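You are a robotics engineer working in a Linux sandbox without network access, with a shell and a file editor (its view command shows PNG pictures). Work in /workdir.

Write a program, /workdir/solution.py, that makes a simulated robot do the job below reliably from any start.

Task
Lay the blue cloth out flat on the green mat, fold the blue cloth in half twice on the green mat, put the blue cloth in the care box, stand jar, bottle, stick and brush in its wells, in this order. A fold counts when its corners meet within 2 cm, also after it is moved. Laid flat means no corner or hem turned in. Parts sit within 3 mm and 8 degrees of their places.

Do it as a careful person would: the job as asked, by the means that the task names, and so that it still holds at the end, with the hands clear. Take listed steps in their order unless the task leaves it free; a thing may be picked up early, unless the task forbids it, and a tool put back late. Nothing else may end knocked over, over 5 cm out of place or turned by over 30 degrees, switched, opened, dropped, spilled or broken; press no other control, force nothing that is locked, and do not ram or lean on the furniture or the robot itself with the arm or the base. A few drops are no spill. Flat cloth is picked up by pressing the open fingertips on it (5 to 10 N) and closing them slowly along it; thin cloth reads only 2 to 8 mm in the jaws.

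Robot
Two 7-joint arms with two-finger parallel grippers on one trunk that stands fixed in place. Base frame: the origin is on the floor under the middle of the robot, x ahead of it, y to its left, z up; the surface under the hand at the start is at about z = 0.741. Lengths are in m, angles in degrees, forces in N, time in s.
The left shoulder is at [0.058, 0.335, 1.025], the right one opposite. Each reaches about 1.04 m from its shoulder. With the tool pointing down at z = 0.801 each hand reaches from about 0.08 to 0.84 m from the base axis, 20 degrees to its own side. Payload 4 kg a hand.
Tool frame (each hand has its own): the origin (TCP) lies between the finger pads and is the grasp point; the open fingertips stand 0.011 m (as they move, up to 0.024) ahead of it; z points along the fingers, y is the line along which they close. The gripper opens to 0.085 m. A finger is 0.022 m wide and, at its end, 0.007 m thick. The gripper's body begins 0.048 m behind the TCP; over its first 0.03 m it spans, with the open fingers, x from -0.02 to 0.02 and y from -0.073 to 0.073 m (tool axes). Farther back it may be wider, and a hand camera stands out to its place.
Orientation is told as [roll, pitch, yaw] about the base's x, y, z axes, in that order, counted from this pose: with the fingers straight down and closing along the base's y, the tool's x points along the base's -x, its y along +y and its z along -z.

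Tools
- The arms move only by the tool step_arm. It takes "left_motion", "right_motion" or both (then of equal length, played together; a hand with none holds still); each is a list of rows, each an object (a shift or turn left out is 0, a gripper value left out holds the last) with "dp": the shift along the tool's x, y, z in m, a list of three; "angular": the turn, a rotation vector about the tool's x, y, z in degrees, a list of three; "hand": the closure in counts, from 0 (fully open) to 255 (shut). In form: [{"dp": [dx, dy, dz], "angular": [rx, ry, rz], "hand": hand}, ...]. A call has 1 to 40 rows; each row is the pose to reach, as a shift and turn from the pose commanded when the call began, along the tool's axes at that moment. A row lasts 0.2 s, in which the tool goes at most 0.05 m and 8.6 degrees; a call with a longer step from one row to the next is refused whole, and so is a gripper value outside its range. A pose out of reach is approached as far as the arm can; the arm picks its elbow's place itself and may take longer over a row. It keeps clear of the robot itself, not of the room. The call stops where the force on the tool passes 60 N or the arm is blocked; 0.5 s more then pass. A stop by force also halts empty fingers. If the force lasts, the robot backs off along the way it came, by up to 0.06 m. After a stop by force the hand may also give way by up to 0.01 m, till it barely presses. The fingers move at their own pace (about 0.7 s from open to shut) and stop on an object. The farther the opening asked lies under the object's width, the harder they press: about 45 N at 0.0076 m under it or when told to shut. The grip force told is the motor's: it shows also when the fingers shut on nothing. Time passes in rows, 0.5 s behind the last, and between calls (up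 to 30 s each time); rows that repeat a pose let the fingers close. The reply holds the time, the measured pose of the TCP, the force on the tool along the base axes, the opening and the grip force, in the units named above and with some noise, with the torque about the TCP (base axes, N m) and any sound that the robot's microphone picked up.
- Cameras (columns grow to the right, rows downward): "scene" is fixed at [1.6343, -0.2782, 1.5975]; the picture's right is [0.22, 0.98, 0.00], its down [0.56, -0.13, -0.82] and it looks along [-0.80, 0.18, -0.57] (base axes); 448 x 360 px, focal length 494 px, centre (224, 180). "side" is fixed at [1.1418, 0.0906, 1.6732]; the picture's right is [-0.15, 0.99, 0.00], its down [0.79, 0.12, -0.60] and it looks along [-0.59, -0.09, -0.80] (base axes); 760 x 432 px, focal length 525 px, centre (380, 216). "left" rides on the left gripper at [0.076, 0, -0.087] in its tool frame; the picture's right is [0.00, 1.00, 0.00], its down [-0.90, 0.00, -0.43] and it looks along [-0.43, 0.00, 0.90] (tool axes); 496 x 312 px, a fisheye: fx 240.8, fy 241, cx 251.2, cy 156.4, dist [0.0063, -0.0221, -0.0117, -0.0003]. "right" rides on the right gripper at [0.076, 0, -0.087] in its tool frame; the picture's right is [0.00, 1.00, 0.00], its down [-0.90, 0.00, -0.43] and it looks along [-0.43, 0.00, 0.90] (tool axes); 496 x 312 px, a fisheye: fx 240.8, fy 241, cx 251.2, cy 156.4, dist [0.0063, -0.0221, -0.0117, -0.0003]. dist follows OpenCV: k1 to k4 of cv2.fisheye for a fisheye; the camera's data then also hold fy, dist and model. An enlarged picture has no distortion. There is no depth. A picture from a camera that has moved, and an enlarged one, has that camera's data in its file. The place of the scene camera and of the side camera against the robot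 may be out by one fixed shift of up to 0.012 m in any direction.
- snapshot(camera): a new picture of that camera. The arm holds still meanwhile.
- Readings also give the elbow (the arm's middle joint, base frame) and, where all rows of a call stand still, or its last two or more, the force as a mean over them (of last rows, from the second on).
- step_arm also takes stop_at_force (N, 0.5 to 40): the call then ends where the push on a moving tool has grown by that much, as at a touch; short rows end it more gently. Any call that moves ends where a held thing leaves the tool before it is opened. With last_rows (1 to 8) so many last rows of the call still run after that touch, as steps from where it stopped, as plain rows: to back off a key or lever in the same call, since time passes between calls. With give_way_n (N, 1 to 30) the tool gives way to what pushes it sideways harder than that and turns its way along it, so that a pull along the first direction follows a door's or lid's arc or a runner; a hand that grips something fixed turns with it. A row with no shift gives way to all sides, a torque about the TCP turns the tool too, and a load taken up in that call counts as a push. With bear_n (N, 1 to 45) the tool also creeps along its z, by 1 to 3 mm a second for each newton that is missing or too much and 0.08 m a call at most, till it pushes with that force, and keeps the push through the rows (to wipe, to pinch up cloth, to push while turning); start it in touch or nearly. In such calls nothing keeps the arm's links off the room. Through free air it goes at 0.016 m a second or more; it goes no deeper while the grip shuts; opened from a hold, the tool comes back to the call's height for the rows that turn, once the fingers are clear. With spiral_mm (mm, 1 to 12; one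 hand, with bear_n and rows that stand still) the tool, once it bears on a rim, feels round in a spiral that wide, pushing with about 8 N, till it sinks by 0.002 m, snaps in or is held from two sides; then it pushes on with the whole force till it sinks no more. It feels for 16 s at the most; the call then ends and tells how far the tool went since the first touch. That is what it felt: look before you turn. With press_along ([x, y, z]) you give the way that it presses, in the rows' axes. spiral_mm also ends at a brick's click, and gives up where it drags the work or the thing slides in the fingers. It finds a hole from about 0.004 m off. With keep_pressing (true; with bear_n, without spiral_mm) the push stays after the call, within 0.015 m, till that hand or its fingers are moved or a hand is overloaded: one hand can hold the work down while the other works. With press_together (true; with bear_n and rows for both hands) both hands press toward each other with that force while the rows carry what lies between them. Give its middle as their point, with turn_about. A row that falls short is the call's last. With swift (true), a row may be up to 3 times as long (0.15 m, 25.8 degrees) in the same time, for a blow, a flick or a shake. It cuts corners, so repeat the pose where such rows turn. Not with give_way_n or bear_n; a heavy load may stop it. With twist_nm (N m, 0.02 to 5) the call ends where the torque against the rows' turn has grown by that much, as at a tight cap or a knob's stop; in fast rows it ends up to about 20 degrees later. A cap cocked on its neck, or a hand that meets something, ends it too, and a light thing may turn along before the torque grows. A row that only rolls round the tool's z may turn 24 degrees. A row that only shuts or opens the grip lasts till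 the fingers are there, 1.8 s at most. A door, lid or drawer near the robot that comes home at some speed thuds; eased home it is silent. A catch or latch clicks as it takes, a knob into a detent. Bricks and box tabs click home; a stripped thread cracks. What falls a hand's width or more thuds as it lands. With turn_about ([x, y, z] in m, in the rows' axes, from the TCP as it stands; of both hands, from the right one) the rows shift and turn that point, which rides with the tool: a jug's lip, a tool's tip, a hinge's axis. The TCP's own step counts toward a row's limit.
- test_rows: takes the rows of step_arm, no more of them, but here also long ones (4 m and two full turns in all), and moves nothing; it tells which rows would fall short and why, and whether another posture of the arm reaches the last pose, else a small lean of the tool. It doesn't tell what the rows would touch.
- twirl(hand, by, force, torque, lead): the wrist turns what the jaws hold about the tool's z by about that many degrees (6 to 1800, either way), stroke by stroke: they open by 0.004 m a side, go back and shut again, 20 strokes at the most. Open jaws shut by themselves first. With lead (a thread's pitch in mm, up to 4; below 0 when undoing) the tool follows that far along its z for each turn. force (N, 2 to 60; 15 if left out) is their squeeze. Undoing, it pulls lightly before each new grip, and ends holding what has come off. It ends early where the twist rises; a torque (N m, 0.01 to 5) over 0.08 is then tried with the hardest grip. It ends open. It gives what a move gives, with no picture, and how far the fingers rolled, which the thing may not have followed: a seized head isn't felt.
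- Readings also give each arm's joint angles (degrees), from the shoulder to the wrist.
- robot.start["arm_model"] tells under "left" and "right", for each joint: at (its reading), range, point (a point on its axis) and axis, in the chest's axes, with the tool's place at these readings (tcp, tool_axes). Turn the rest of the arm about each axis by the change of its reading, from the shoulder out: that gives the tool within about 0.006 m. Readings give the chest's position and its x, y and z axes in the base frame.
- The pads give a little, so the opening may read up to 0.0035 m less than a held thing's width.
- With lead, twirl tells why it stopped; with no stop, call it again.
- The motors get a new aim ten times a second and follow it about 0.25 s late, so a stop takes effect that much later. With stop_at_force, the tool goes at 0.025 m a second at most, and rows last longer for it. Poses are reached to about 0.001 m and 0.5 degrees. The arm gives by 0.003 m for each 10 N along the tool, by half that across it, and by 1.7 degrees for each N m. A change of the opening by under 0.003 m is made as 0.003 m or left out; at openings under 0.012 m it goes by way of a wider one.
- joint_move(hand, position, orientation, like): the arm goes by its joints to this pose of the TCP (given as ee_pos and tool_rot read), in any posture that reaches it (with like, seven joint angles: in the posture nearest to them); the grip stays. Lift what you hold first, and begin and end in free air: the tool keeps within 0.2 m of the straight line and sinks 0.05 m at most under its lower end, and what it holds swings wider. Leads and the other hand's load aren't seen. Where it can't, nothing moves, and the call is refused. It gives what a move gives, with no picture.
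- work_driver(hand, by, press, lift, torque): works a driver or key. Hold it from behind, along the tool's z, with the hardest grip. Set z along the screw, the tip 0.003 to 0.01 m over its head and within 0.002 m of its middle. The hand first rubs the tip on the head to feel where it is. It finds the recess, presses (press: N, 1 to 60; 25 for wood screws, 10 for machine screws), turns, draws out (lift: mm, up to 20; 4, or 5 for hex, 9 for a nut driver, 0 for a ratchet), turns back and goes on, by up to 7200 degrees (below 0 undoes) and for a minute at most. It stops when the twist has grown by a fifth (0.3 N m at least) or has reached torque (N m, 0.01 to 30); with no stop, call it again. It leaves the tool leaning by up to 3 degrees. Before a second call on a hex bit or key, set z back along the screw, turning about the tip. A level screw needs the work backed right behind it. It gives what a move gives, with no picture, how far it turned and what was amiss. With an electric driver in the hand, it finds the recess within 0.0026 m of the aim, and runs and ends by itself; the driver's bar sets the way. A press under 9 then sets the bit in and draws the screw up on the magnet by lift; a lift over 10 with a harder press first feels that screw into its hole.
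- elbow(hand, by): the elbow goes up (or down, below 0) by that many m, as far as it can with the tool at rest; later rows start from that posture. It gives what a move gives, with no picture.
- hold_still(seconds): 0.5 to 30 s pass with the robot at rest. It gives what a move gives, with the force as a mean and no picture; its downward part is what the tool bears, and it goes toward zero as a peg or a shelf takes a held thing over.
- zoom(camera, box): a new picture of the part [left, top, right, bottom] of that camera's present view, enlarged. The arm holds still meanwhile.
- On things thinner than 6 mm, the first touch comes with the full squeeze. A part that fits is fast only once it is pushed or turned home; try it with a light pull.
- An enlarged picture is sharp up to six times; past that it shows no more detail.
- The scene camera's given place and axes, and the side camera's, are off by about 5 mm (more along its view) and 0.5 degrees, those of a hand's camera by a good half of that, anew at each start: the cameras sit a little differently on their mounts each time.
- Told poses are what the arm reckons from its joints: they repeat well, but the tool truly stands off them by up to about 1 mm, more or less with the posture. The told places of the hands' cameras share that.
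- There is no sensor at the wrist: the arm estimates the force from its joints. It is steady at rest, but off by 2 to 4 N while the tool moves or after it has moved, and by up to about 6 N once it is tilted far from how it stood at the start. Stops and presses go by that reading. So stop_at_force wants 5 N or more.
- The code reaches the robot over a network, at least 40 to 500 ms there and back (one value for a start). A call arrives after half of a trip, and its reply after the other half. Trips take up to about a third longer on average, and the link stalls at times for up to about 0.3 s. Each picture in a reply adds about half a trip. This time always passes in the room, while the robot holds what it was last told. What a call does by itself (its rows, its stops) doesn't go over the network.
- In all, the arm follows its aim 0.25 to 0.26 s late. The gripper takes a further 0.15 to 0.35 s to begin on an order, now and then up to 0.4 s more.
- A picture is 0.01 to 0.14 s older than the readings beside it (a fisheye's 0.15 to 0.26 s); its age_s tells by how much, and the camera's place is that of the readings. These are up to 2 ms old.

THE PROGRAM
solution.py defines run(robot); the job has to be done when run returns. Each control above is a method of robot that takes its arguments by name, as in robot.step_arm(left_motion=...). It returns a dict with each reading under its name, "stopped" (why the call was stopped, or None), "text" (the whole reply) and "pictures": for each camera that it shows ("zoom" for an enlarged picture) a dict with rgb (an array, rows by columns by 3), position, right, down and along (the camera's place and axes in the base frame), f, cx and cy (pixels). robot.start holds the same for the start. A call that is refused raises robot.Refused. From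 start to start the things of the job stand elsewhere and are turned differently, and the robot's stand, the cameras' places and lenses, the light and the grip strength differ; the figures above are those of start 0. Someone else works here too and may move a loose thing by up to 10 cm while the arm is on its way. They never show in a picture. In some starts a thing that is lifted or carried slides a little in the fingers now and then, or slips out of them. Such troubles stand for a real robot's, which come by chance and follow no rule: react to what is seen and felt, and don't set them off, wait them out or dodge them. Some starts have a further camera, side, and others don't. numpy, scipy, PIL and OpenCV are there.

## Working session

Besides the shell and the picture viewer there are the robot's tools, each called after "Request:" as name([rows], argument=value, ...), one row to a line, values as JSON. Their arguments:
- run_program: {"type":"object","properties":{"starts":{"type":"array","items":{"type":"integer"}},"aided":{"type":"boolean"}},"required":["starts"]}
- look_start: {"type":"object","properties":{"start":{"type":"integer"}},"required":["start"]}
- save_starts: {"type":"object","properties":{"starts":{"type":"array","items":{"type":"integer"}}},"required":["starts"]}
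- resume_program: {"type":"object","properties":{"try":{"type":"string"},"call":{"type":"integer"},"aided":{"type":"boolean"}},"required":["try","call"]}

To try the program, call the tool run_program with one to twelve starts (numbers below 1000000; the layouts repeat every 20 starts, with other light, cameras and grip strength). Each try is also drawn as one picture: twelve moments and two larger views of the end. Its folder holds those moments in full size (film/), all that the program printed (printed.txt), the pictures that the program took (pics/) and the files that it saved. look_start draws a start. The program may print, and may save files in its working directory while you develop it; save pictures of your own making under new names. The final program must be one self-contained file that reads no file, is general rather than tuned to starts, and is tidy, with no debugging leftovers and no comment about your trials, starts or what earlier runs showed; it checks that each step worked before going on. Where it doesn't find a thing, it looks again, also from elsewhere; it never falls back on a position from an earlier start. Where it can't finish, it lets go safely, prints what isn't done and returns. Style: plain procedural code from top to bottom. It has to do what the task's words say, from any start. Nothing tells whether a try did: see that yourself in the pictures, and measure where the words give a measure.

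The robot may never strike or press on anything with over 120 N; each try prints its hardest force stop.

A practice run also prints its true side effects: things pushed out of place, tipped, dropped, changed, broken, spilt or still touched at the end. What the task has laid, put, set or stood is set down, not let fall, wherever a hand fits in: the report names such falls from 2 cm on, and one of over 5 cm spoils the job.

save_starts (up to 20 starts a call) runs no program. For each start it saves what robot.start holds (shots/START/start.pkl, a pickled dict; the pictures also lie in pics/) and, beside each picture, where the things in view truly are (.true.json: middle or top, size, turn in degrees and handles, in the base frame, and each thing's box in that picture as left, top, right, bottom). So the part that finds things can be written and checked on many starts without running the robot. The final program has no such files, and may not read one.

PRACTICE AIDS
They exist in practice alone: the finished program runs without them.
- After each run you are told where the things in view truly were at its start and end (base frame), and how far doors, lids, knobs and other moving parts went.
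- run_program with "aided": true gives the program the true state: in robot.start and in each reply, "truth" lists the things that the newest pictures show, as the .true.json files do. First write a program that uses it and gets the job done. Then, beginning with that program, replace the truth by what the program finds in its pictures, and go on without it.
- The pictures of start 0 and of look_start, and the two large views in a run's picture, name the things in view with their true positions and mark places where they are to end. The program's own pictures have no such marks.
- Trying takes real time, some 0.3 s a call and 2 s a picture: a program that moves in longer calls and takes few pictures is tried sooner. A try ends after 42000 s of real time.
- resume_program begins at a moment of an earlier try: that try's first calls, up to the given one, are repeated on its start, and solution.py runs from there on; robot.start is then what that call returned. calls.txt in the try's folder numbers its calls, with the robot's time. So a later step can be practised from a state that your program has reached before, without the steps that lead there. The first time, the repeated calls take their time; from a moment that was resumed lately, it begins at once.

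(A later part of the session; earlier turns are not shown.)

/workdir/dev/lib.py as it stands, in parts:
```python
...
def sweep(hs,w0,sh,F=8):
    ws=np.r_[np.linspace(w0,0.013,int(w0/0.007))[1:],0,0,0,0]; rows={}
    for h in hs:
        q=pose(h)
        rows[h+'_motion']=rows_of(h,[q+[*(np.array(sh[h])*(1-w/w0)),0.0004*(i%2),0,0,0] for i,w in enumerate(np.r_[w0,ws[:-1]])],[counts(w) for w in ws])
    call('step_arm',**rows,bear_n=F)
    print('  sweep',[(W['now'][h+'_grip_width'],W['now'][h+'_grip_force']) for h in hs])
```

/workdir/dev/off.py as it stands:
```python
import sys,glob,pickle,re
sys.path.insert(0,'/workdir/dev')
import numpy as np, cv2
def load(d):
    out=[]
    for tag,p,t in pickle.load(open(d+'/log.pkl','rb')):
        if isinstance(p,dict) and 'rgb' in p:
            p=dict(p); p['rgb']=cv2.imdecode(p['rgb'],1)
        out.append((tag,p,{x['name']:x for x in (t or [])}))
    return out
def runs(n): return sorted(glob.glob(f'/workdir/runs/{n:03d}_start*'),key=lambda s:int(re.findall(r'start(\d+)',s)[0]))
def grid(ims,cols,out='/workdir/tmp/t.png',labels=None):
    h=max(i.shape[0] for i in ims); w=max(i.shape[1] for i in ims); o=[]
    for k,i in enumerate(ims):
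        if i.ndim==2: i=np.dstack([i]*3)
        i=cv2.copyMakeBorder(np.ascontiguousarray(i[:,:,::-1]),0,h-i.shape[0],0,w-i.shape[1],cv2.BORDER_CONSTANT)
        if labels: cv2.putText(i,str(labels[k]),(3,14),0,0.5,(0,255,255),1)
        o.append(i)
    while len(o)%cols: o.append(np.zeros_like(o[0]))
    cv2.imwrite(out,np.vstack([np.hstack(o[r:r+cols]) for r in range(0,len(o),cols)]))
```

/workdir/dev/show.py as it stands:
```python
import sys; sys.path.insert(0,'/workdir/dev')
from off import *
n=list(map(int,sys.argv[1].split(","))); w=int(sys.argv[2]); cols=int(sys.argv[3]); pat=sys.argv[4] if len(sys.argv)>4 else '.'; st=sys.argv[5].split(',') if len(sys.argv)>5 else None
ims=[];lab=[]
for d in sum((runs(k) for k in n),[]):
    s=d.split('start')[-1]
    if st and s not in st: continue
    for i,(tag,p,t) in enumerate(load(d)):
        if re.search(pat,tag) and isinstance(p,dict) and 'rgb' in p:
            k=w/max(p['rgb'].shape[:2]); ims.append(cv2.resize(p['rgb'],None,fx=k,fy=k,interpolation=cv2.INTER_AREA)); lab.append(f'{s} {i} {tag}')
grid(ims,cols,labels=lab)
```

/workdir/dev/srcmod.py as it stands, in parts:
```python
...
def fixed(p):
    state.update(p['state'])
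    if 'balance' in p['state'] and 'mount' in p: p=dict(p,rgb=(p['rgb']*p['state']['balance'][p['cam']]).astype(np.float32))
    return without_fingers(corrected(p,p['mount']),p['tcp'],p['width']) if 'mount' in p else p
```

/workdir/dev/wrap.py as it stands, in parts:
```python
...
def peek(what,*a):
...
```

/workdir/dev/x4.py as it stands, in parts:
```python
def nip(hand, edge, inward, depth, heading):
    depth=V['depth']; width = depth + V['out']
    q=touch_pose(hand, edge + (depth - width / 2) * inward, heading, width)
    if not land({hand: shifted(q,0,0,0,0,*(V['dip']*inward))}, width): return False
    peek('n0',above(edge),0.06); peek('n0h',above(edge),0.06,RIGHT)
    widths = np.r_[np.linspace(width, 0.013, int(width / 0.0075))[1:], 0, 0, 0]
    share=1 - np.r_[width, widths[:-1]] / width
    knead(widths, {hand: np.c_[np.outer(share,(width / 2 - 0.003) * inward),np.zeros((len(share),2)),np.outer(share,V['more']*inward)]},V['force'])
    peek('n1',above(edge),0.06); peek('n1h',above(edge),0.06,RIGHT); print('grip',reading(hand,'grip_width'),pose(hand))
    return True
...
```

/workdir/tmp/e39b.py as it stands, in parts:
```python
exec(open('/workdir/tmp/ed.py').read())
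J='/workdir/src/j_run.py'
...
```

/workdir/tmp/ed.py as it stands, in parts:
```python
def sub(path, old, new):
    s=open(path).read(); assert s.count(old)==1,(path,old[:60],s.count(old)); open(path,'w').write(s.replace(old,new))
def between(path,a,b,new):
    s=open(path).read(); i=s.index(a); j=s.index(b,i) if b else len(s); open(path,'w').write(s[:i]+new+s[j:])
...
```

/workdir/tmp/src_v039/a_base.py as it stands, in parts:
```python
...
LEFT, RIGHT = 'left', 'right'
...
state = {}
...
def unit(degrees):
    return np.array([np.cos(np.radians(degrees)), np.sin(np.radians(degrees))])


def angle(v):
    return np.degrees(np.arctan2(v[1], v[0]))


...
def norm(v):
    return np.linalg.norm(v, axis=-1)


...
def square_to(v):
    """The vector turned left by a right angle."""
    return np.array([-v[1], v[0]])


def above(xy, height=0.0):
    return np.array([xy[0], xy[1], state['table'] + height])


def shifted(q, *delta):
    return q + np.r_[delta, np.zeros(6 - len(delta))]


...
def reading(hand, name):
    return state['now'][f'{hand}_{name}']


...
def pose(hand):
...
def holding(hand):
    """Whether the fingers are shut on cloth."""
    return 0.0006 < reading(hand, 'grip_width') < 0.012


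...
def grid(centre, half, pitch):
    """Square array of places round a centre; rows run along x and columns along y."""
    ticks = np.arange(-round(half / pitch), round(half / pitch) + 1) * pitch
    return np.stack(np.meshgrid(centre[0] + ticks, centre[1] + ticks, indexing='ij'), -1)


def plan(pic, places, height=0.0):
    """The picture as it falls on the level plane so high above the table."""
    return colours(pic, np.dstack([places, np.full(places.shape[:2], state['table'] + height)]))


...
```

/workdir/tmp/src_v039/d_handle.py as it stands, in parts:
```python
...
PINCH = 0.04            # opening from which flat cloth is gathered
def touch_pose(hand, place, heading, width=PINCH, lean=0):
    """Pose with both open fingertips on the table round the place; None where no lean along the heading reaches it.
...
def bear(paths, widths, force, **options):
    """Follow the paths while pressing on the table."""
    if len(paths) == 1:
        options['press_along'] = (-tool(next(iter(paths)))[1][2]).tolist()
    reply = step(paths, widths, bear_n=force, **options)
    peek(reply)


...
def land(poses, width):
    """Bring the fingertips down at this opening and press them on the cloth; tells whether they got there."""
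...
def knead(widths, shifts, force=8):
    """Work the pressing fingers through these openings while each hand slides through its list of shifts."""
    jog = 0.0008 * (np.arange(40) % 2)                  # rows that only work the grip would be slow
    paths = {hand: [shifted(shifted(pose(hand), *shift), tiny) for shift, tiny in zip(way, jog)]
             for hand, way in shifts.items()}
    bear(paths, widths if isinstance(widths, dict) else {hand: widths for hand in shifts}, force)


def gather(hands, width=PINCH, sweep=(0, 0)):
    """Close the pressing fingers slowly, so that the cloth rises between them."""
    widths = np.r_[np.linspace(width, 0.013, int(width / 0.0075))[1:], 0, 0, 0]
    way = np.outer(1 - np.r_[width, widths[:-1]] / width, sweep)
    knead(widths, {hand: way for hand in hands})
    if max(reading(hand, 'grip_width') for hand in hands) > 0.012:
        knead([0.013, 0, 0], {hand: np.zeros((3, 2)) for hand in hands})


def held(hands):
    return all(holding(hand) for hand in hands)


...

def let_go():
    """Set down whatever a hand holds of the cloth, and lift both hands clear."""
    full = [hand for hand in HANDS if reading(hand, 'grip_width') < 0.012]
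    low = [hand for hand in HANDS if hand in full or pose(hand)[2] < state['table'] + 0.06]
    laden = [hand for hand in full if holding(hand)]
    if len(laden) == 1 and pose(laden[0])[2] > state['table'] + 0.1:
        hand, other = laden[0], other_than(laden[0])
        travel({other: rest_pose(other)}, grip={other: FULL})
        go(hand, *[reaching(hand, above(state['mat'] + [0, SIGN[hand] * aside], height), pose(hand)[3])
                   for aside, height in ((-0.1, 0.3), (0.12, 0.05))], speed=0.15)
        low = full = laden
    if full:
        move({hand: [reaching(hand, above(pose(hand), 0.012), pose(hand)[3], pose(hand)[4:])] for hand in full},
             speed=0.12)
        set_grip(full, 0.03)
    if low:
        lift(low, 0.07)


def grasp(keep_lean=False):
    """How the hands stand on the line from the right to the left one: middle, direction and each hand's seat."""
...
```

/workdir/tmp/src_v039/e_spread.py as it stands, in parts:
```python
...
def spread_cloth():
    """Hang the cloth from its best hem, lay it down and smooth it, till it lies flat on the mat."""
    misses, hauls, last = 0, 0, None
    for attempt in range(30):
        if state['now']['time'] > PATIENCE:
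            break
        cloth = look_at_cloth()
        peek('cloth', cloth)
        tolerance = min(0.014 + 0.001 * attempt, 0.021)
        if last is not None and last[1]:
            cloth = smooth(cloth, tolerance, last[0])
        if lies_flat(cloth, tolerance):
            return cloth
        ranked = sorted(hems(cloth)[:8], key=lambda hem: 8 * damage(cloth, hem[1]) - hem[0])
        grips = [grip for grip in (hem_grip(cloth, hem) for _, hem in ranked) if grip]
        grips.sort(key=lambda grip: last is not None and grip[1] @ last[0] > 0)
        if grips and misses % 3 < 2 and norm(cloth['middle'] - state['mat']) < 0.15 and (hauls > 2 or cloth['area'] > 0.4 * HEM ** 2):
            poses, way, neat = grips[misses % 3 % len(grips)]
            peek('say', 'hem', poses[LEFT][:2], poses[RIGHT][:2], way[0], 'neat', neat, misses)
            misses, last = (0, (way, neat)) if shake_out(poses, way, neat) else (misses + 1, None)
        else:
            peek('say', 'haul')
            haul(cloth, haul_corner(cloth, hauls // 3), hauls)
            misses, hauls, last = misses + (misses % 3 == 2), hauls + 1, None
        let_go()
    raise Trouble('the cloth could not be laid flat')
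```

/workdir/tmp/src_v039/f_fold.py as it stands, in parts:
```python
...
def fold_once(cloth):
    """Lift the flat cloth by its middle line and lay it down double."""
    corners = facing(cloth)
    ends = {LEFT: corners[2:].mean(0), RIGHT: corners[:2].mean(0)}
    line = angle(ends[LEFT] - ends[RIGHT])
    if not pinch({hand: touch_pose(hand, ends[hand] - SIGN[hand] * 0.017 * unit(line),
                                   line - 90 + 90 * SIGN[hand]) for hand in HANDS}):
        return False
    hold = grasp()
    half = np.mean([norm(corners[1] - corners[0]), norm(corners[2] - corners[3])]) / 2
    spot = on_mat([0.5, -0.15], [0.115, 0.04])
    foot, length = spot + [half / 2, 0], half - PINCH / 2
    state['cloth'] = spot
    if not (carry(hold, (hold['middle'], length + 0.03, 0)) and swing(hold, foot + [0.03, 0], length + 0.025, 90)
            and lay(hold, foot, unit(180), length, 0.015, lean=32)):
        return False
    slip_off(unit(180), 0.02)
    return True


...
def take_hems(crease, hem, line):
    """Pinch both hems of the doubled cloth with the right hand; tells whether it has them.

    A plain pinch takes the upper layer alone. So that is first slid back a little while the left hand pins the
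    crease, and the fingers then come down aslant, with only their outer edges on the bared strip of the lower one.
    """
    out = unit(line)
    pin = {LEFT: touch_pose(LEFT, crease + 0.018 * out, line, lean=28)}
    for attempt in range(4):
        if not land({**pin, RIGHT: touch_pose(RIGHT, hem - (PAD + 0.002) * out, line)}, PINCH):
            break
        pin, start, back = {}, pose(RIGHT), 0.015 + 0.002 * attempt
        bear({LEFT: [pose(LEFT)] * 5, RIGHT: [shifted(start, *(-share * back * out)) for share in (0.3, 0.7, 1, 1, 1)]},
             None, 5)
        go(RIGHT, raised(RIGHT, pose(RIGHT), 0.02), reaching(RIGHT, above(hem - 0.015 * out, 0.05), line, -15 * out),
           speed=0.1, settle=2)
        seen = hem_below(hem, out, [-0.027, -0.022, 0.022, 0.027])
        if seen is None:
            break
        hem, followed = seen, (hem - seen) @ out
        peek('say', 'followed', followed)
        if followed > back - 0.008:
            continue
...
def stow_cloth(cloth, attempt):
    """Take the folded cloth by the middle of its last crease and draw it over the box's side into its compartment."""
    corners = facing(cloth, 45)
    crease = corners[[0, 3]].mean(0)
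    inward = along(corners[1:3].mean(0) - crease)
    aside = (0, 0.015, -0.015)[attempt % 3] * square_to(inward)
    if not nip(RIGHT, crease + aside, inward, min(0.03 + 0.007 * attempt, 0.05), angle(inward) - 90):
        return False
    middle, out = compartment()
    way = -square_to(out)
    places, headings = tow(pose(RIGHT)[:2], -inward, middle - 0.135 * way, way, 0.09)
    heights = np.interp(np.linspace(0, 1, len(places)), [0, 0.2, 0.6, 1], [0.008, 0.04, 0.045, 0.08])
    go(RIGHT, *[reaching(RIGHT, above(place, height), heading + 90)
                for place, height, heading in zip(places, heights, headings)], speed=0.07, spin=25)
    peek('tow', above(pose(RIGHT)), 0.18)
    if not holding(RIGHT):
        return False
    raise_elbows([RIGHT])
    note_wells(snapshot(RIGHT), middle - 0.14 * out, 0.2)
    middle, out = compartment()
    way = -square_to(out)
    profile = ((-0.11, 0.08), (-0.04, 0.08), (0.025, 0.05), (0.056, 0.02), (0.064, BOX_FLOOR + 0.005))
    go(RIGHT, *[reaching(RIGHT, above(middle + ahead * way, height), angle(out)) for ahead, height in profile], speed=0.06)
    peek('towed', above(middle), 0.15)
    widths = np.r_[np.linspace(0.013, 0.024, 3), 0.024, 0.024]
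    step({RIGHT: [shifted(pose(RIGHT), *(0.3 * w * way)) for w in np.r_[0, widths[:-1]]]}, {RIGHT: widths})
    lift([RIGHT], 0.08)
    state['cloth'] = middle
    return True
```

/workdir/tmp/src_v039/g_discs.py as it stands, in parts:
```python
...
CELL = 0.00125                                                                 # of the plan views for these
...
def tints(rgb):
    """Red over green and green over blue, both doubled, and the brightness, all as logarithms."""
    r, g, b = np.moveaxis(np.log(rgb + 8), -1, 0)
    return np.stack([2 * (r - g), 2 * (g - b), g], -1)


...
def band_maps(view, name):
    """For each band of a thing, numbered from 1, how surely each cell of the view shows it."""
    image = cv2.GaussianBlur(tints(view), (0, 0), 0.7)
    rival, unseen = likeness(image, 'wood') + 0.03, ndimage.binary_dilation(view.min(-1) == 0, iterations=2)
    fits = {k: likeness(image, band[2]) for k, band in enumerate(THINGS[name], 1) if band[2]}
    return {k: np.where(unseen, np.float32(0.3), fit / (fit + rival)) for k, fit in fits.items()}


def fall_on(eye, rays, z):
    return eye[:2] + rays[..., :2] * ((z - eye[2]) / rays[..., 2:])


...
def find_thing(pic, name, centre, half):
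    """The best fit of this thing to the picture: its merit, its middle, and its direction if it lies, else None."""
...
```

View /workdir/tmp/t.png

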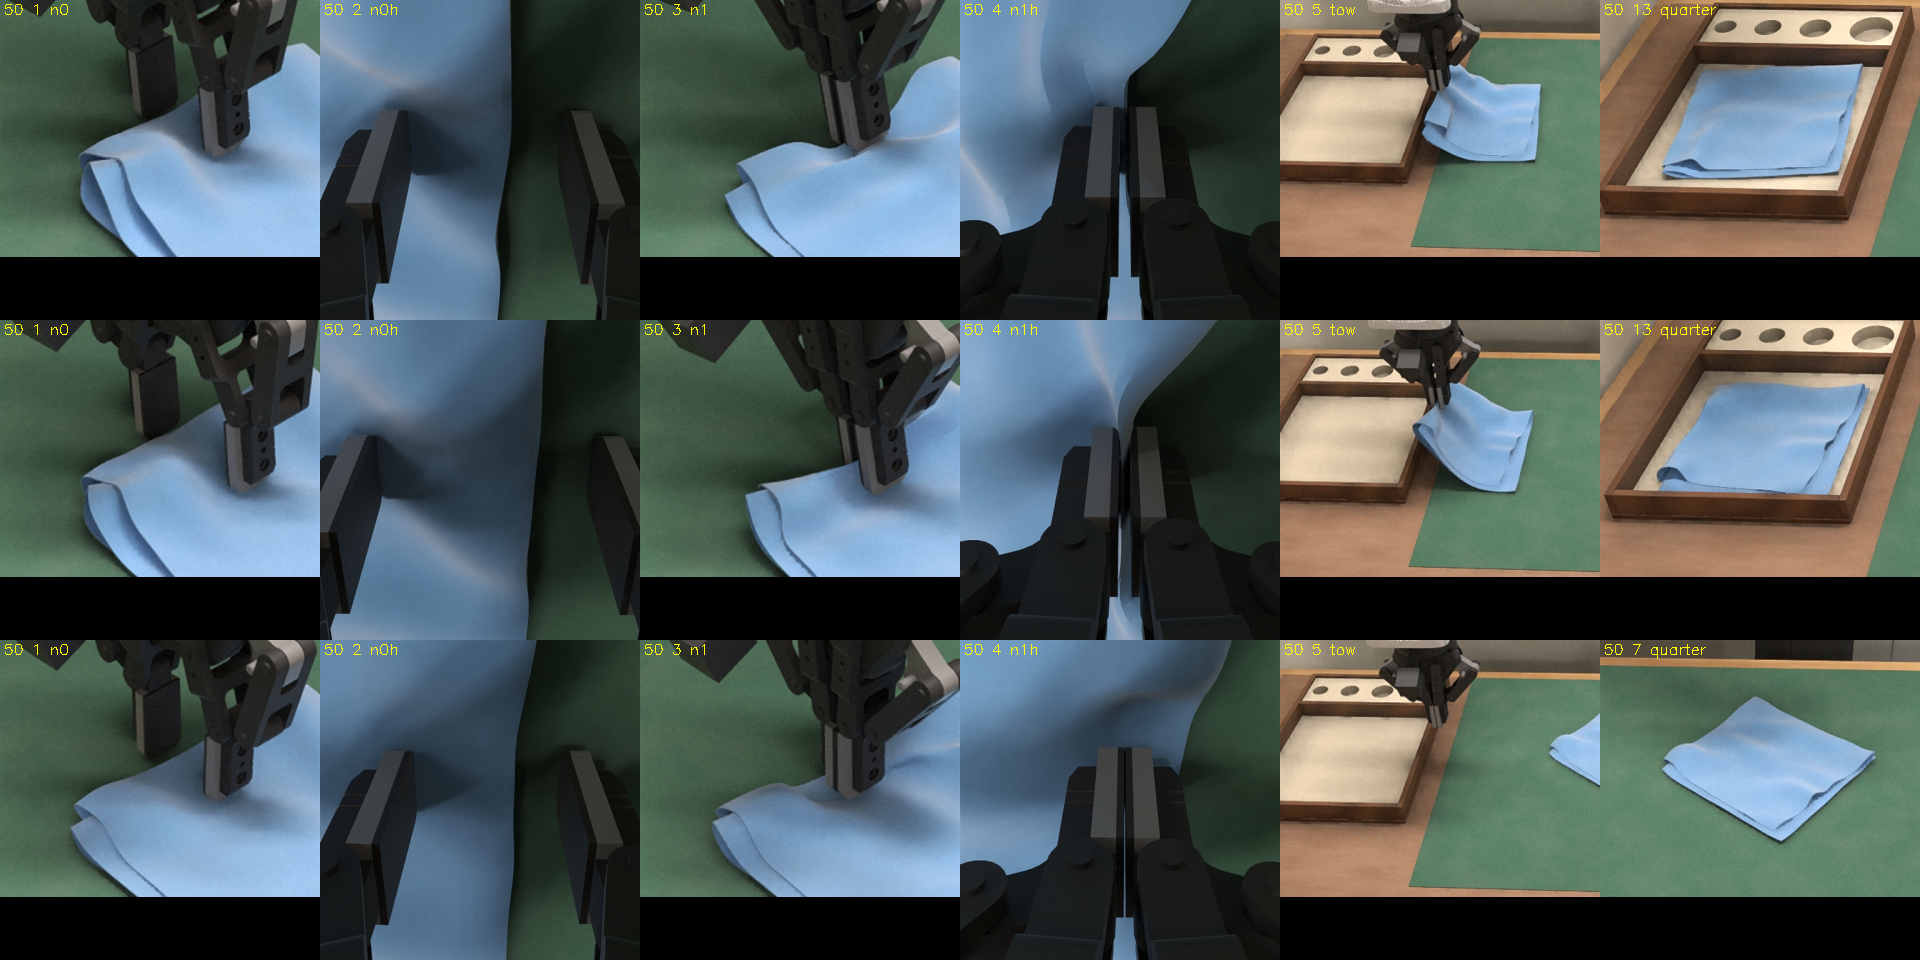

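```bash
cd /workdir; cat > tmp/e40.py <<'EOF'
exec(open('/workdir/tmp/ed.py').read())
between(D,"def gather(","def held(",'''def gather(hands, width=PINCH, sweep=(0, 0)):
    """Close the pressing fingers slowly, so that the cloth rises between them, while the pose changes by the sweep."""
    widths = np.r_[np.linspace(width, 0.013, int(width / 0.0075))[1:], 0, 0, 0]
    way = np.outer(1 - np.r_[width, widths[:-1]] / width, sweep)
    knead(widths, {hand: way for hand in hands})
    if max(reading(hand, 'grip_width') for hand in hands) > 0.012:
        knead([0.013, 0, 0], {hand: np.zeros((3, 2)) for hand in hands})


''')
between(D,"def nip(","def let_go(",'''def nip(hand, edge, inward, heading, dip):
    """Pin the cloth inside its edge with one finger and sweep all layers up against it with the other.

    The hand dips the sweeping finger, which would else ride over the edge.
    """
    q = touch_pose(hand, edge + 0.01 * inward, heading)
    if q is None or not land({hand: shifted(q, 0, 0, 0, 0, *(dip * inward))}, PINCH):
        return False
    gather([hand], sweep=np.r_[0.017 * inward, 0, 0, 6 * inward])
    peek('say', 'nip', reading(hand, 'grip_width'))
    return holding(hand)


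''')
sub(F,"""    aside = (0, 0.015, -0.015)[attempt % 3] * square_to(inward)
    if not nip(RIGHT, crease + aside, inward, min(0.03 + 0.007 * attempt, 0.05), angle(inward) - 90):
""","""    if not nip(RIGHT, crease, inward, angle(inward) - 90, 7 + 3 * (attempt % 3)):
""")
sub(F,"    hold = grasp()\n    half = np.mean([norm(corners[1] - corners[0])","    state['shear'] = np.clip(0.65 * (corners[0] - corners[1] + corners[3] - corners[2]) @ unit(line), -0.015, 0.015)\n    peek('say', 'shear', state['shear'])\n    hold = grasp()\n    half = np.mean([norm(corners[1] - corners[0])")
sub(F,"""        bear({LEFT: [pose(LEFT)] * 5, RIGHT: [shifted(start, *(-share * back * out)) for share in (0.3, 0.7, 1, 1, 1)]},
             None, 5)
""","""        slide, state['shear'] = state['shear'] * square_to(out) - back * out, 0
        bear({LEFT: [pose(LEFT)] * 5, RIGHT: [shifted(start, *(share * slide)) for share in (0.3, 0.7, 1, 1, 1)]}, None, 5)
""")
sub(F,"""    A plain pinch takes the upper layer alone. So that is first slid back a little while the left hand pins the
    crease, and the fingers then come down aslant, with only their outer edges on the bared strip of the lower one.
""","""    A plain pinch takes the upper layer alone. So that is first slid back a little, and sideways by as much as it
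    lies askew, while the left hand pins the crease. The fingers then come down aslant, with only their outer edges
    on the bared strip of the lower layer.
""")
sub(E,"poses, way, neat = grips[misses % 3 % len(grips)]","poses, way, neat = grips[misses // 4 % len(grips)]")
sub(E,"if grips and misses % 3 < 2 and","if grips and misses % 4 < 3 and")
sub(E,"misses + (misses % 3 == 2)","misses + (misses % 4 == 3)")
EOF
python3 tmp/e40.py; cat src/g_discs.py | sed -n 14,162p; grep -E " (177.7|204.2) " runs/039_start45/steps.txt runs/039_start48/steps.txt | cut -c1-80; grep -E "pinch|MISS" runs/039_start54/notes.txt | head -3;  python3 dev/show.py 39 470 4 'reach_over' 43
```

```text
WELLS = {'jar': 0.022, 'bottle': 0.016, 'stick': 0.0135, 'brush': 0.011}       # radii
WELL_TOP, WELL_FLOOR, BOX_FLOOR, BOX_WALL = 0.027, 0.009, 0.006, 0.03          # heights above the table
CELL = 0.00125                                                                 # of the plan views for these


def width_of(name):
    return 2 * THINGS[name][0][1]


def height_of(name):
    return THINGS[name][-1][0]


def tints(rgb):
    """Red over green and green over blue, both doubled, and the brightness, all as logarithms."""
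    r, g, b = np.moveaxis(np.log(rgb + 8), -1, 0)
    return np.stack([2 * (r - g), 2 * (g - b), g], -1)


def likeness(image, names):
    """How near each cell of an image of tints comes to one of these colours, from 0 to 1."""
    best = 0
    for name in names.split():
        shaded, lit = np.array(SHADES[name], np.float32)
        share = np.clip((image[..., 2:] - shaded[2]) / (lit[2] - shaded[2]), 0, 1)
        slack = 0.09 + 0.08 * norm(shaded[:2])
        best = np.maximum(best, np.exp(-0.5 * (norm(image - shaded - share * (lit - shaded)) / slack) ** 2))
    return best


def band_maps(view, name):
    """For each band of a thing, numbered from 1, how surely each cell of the view shows it."""
    image = cv2.GaussianBlur(tints(view), (0, 0), 0.7)
    rival, unseen = likeness(image, 'wood') + 0.03, ndimage.binary_dilation(view.min(-1) == 0, iterations=2)
    fits = {k: likeness(image, band[2]) for k, band in enumerate(THINGS[name], 1) if band[2]}
    return {k: np.where(unseen, np.float32(0.3), fit / (fit + rival)) for k, fit in fits.items()}


def fall_on(eye, rays, z):
    return eye[:2] + rays[..., :2] * ((z - eye[2]) / rays[..., 2:])


def sketch(eye, name, middle, axis, origin, size):
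    """The bands of a thing, numbered from 1, as they fall on the table when seen from the eye."""
    across = along(np.cross(axis, [0.01, 0, 1]))
    circle = unit(np.arange(0, 360, 22.5)).T @ [across, np.cross(axis, across)]
    ends = np.r_[0, [band[0] for band in THINGS[name]]] - height_of(name) / 2
    labels = np.zeros((size, size), np.uint8)
    for k in sorted(range(len(ends) - 1), key=lambda k: -norm(middle + axis * ends[k] - eye)):
        points = np.vstack([middle + axis * end + THINGS[name][k][1] * circle for end in ends[k:k + 2]])
        cells = (fall_on(eye, points - eye, state['table']) - origin) / CELL
        cv2.fillConvexPoly(labels, cv2.convexHull(np.round(cells[:, ::-1]).astype(np.int32)), k + 1)
    return labels


def agreement(maps, labels, play):
    """For each small shift of a sketch, how well each band's colour fills it and keeps within it."""
    x, y, columns, rows = cv2.boundingRect(cv2.dilate(labels[play:-play, play:-play], np.ones((7, 7))))
    labels = labels[y + play:y + play + rows, x + play:x + play + columns]
    total, weights = 0, 1e-6
    for k, fit in maps.items():
        inner = (labels == k).astype(np.float32)
        outer = cv2.dilate(inner, np.ones((7, 7))) * (labels == 0)
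        if inner.sum() > 20:
            pattern = inner / inner.sum() - (1 if k == max(maps) else 0.6) * outer / max(outer.sum(), 1)
            merit = cv2.matchTemplate(fit[y:y + rows + 2 * play, x:x + columns + 2 * play], pattern, cv2.TM_CCORR)
            total = total + np.sqrt(inner.sum()) * np.log(np.maximum(merit, 0) + 0.1)
            weights += np.sqrt(inner.sum())
    return np.exp(total / weights) - 0.1


def on_table(place):
    ahead, aside = place - state['mat']
    return -0.212 < ahead < 0.38 and abs(aside) < 0.505


def could_be_thing(eye, ray):
    """Whether the ray passes low over the table, and not into an empty well."""
    low, rim, high = (fall_on(eye, ray, state['table'] + z) for z in (0, WELL_TOP, 0.07))
    return (on_table(low) or on_table(high)) and all(
        norm(rim - place) > WELLS[name] for name, place in state['wells'].items() if name not in state['done'])


def find_thing(pic, name, centre, half):
    """The best fit of this thing to the picture: its merit, its middle, and its direction if it lies, else None."""
    eye, reach, play = pic['position'], 90, 8
    places = grid(centre, half + reach * CELL, CELL)
    maps = band_maps(plan(pic, places), name)
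    size = min(THINGS[name][-1][1], 0.014) / CELL
    blobs = cv2.GaussianBlur(maps[len(THINGS[name])], (0, 0), 0.6 * size)
    blobs -= cv2.GaussianBlur(blobs, (0, 0), 2 * size)
    peaks = np.argwhere((blobs > 0.15) & (blobs == ndimage.maximum_filter(blobs, 21)))
    peaks = [peak for peak in map(tuple, peaks) if np.abs(places[peak] - centre).max() < half - CELL
             and could_be_thing(eye, above(places[peak]) - eye)]
    peaks = sorted(peaks, key=lambda peak: -blobs[peak])[:6]
    best = (0, None, None)
    for turn in (None, *range(0, 360, 10)):
        axis = np.array([0, 0, 1.0] if turn is None else [*unit(turn), 0])
        head = axis * (height_of(name) / 2 - 0.006)
        for row, column in peaks if best[0] < 0.55 or best[2] is not None else []:
            ray = above(places[row, column]) - eye
            z = ground(fall_on(eye, ray, state['table'] + WELL_TOP)) + (height_of(name) if turn is None else width_of(name)) / 2
            middle = above(fall_on(eye, ray, state['table'] + z + head[2]) - head[:2], z)
            labels = sketch(eye, name, middle, axis, places[row - reach, column - reach], 2 * reach + 1)
            window = np.s_[row - reach:row + reach + 1, column - reach:column + reach + 1]
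            merit = agreement({k: fit[window] for k, fit in maps.items()}, labels, play)
            shift = (np.array(np.unravel_index(merit.argmax(), merit.shape)) - play) * CELL
            place = middle[:2] + shift * (eye[2] - middle[2]) / (eye[2] - state['table'])
            if merit.max() > best[0] and on_table(place + head[:2]) and on_table(place - head[:2]):
                best = (merit.max(), place, turn)
    return best


def ring(image, radius, count=12):
    """For each cell of a plan view, the values at so many points on a circle round it."""
    return np.array([cv2.warpAffine(image, np.array([[1, 0, -dy], [0, 1, -dx]]), image.shape[1::-1])
                     for dx, dy in unit(np.arange(count) * 360 / count).T * radius / CELL])


def find_well(pic, name, centre, half):
    """Where the picture shows this thing's empty well; None if nowhere."""
    places = grid(centre, half, CELL)
    image = cv2.GaussianBlur(tints(plan(pic, places, WELL_TOP)), (0, 0), 0.5)
    inner, outer = ring(image, WELLS[name] - 0.0015), ring(image, WELLS[name] + 0.0015)
    score = np.sort(np.minimum(outer - inner, 0.5)[..., 2], 0)[1:9].mean(0)
    for band in (inner, outer):
        score -= np.maximum(norm(band.mean(0)[..., :2] - [0.12, 0.29]) - 0.25, 0)
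    peek('score', score.max())
    return places[np.unravel_index(score.argmax(), score.shape)] if score.max() >= 0.25 else None


def rim_rays(pic, centre, radius, height):
    """Rays to the points at which the picture shows the edge of the disc that lies about there."""
    outward = unit(np.arange(0, 360, 7.5)).T
    radii = radius + np.linspace(-0.003, 0.003, 41)
    strips = plan(pic, centre + outward[:, None] * radii[:, None], height)
    slope = norm(ndimage.gaussian_filter(strips, (0.7, 3, 0), order=(0, 1, 0), mode=('wrap', 'nearest', 'nearest')))
    weight = np.maximum(slope - 0.6 * slope.max(1, keepdims=True), 1e-9)
    edge = centre + outward * (weight @ radii / weight.sum(1))[:, None]
    return np.array([above(point, height) for point in edge]) - pic['position']


def centred(pic, centre, radius, height):
    """The exact middle of the disc that lies about there."""
    for _ in range(2):
        points = fall_on(pic['position'], rim_rays(pic, centre, radius, height), state['table'] + height)
        centre = least_squares(lambda x: norm(points - x[:2]) - x[2], [*centre, radius], loss='cauchy',
                               f_scale=0.0003, x_scale=0.001).x[:2]
    return centre
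runs/039_start45/steps.txt:111 177.7 step_arm put_cloth_away/look_at_cloth L[0.4
runs/039_start48/steps.txt:83 204.2 step_arm put_cloth_away/look_at_cloth L[0.48
94.6 pinch ('l', 0.0, 18.3) ('r', 0.002, 22.0)
119.2 pinch ('l', 0.0017, 22.2) ('r', 0.0023, 22.0)
159.6 pinch ('l', 0.0023, 5.1) ('r', 0.0023, 2.5)
```

View /workdir/tmp/t.png

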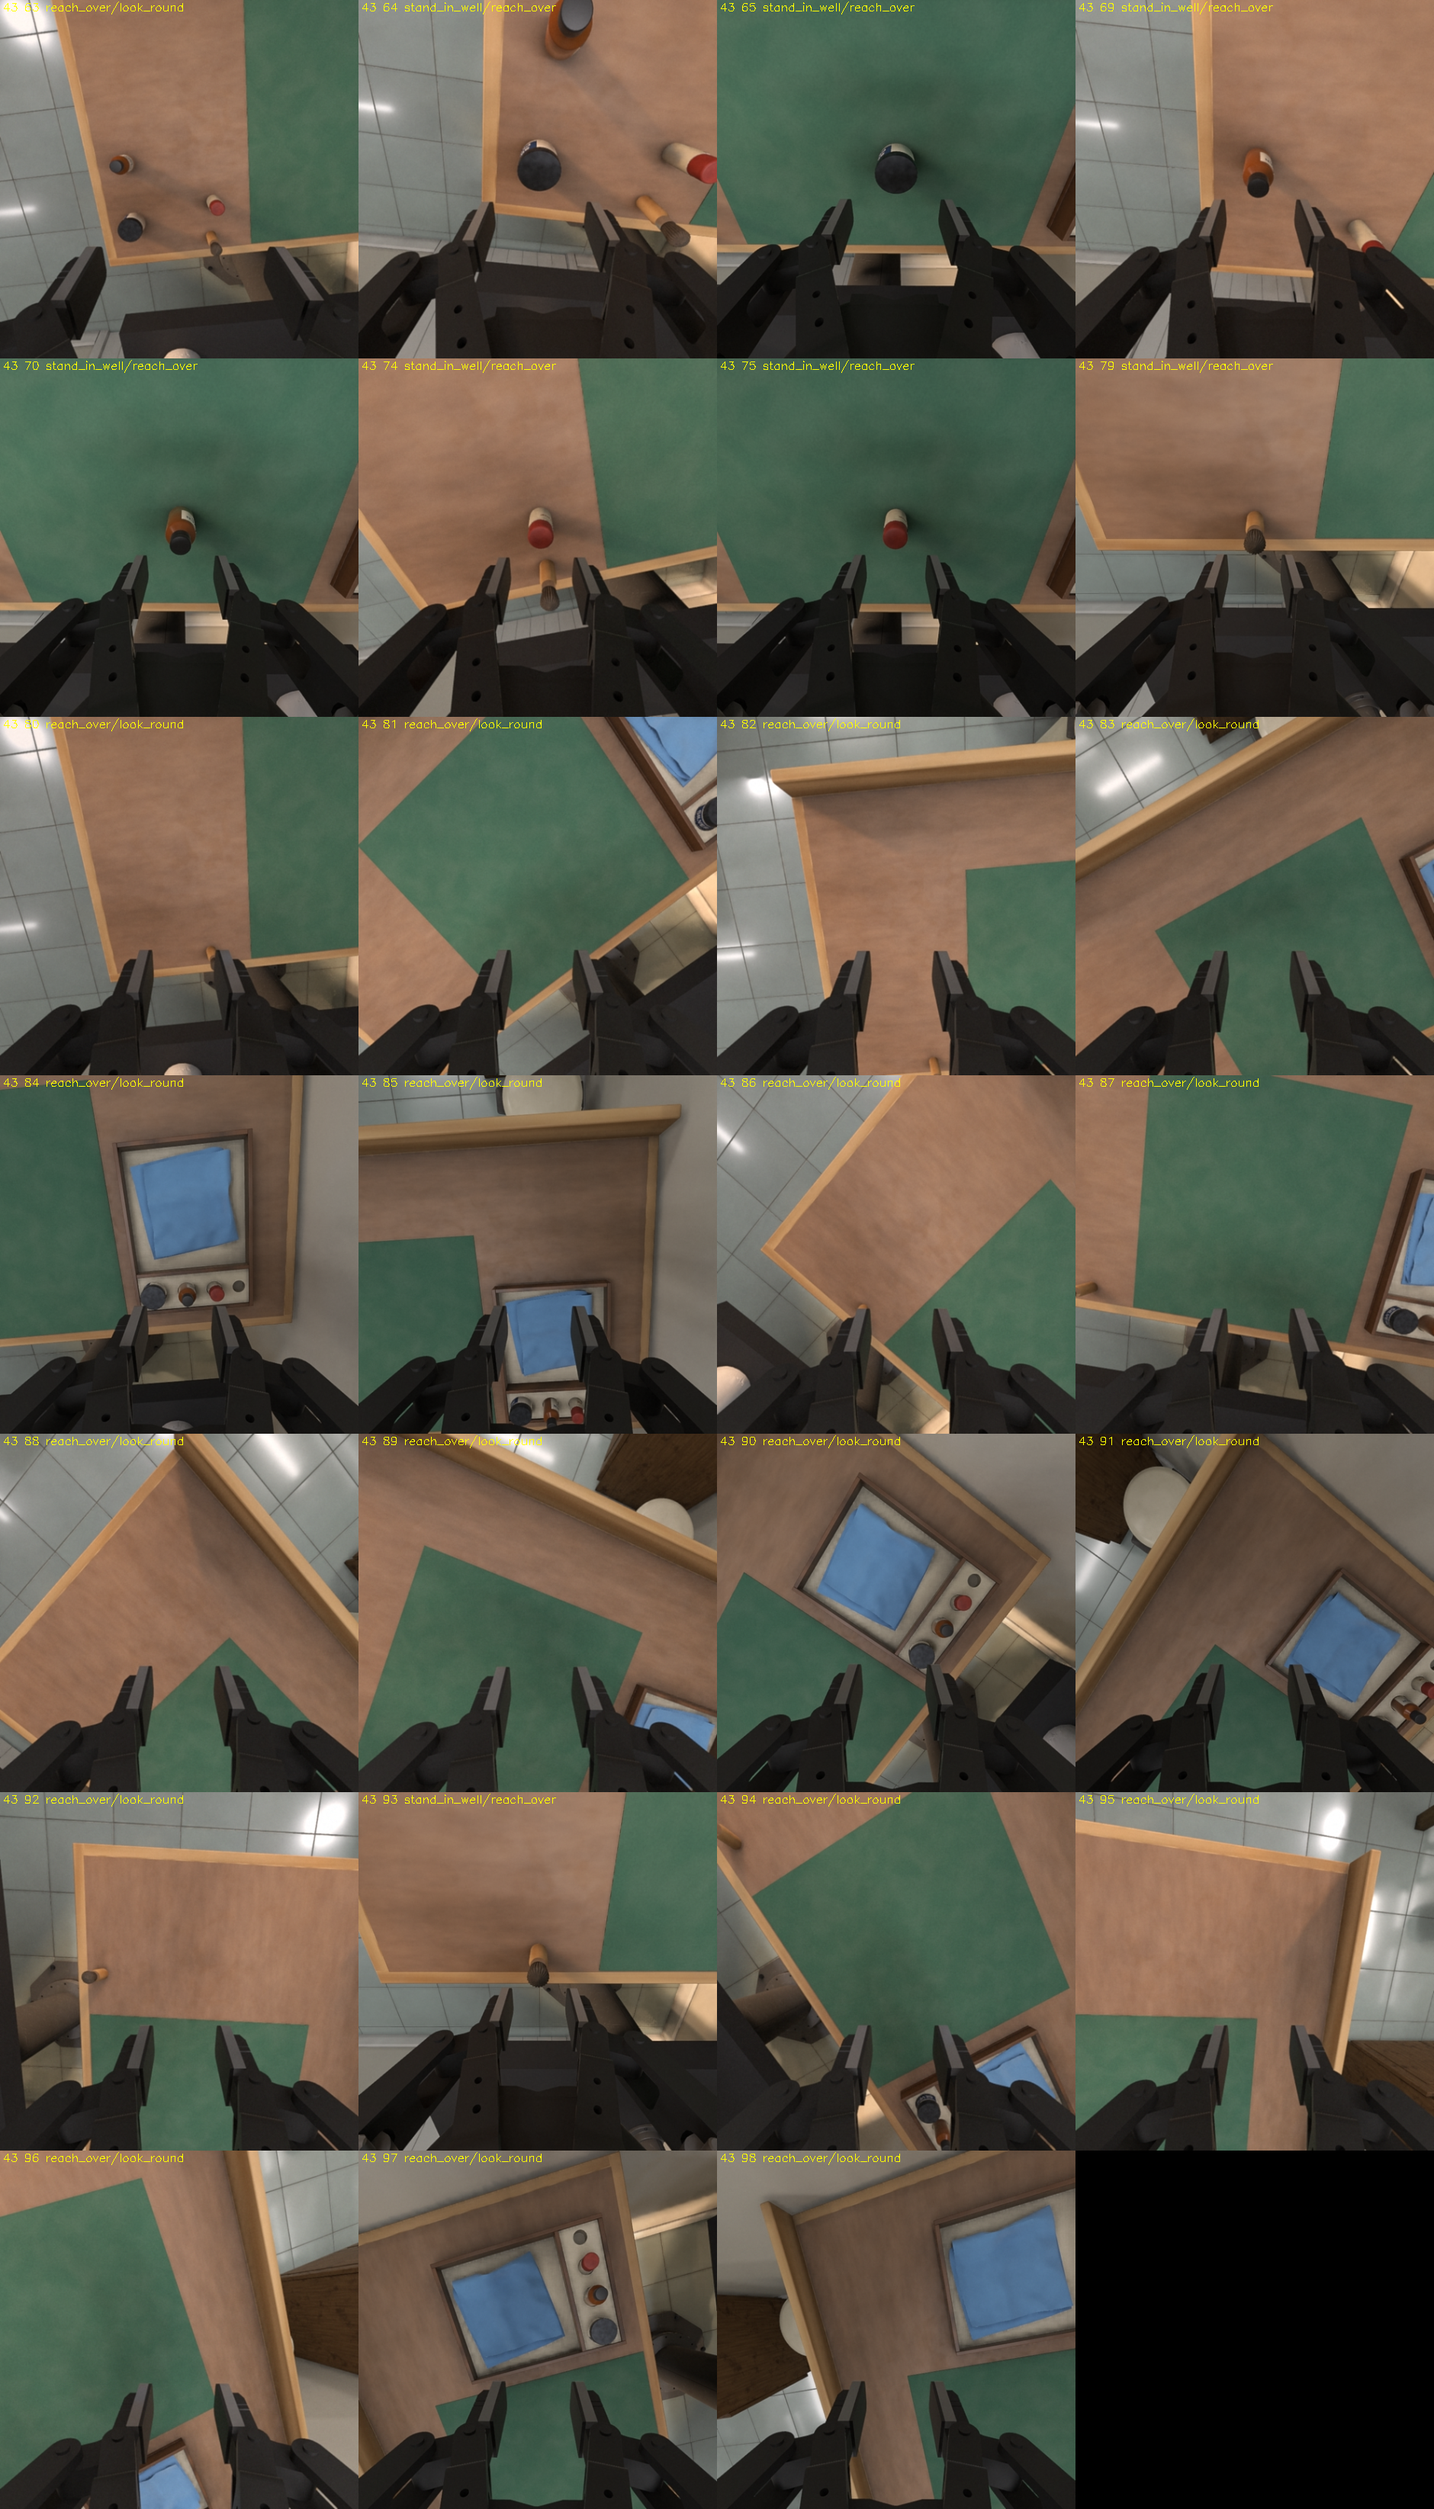

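```bash
cd /workdir; cat dev/srcmod.py | head -30; cat > tmp/w3.py <<'EOF'
import sys,re; sys.path.insert(0,'/workdir/dev')
from srcmod import *
L=off.load('/workdir/runs/039_start43'); ims=[]
for i in (63,64,74,79,92):
    tag,p,T=L[i]; state.update(p['state']); pic=fixed(p); c=np.array(T['dusting brush']['centre'][:2])
    places=grid(c-[0.03,0],0.08,CELL); v=plan(pic,places); m=band_maps(v,'brush')
    print(i,find_thing(pic,'brush',c,0.16),c)
    head=fall_on(pic['position'],above(c,0.068)-pic['position'],state['table']); print(' head tint',tints(plan(pic,grid(head,0.004,CELL))).mean((0,1)).round(2),head-c)
    ims+=[cv2.resize(x,None,fx=2.4,fy=2.4) for x in (np.clip(v,0,255).astype(np.uint8),np.dstack([m[1],m[3],0*m[1]]).__mul__(255).astype(np.uint8))]
off.grid(ims,4)
EOF
python3 tmp/w3.py; ls dev
```

```text
# exec all src files into the caller's namespace
import glob,sys
sys.path.insert(0,'/workdir/dev')
def peek(*a): pass
for _f in sorted(glob.glob('/workdir/src/*.py')): exec(compile(open(_f).read(),_f,'exec'))
import off,pickle
def start(k): return pickle.load(open(f'/workdir/shots/{k%20}/start.pkl','rb'))
def shot_truth(k):
    import json
    return {t['name']:t for t in json.load(open(f'/workdir/shots/{k%20}/pics/000_scene.true.json'))['things']}
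def fixed(p):
    state.update(p['state'])
    if 'balance' in p['state'] and 'mount' in p: p=dict(p,rgb=(p['rgb']*p['state']['balance'][p['cam']]).astype(np.float32))
    return without_fingers(corrected(p,p['mount']),p['tcp'],p['width']) if 'mount' in p else p
63 (np.float32(0.41353872), array([0.37731877, 0.23740034]), None) [0.377 0.237]
 head tint [0.3  0.31 4.36] [-0.03346615 -0.00789749]
64 (np.float32(0.29442778), array([0.39237497, 0.40905611]), 260) [0.377 0.237]
 head tint [0.35 0.35 4.39] [-0.05326172 -0.07461638]
74 (np.float32(0.36839637), array([0.37491527, 0.23746577]), None) [0.377 0.237]
 head tint [0.29 0.31 4.31] [-0.06555783  0.01287714]
79 (np.float32(0.31162104), array([0.35227068, 0.15893291]), None) [0.377 0.237]
 head tint [0.4  0.4  4.36] [-0.03469138  0.00043214]
92 (np.float32(0.4538453), array([0.37654879, 0.23628339]), None) [0.377 0.237]
 head tint [0.29 0.32 4.44] [-0.02755386 -0.00792674]
e1.py
e10.py
e11.py
e12.py
e13.py
e14.py
e2.py
e3.py
e4.py
e5.py
e6.py
e7.py
e8.py
e9.py
fake.py
final.py
lib.py
mk.sh
mkres.py
mkx.sh
off.py
plans.py
s1.py
saved.py
show.py
srcmod.py
u1.py
u10.py
u11.py
u12.py
u2.py
u3.py
u4.py
u5.py
u6.py
u7.py
u8.py
u9.py
wrap.py
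x1.py
x2.py
x3.py
x4.py
```

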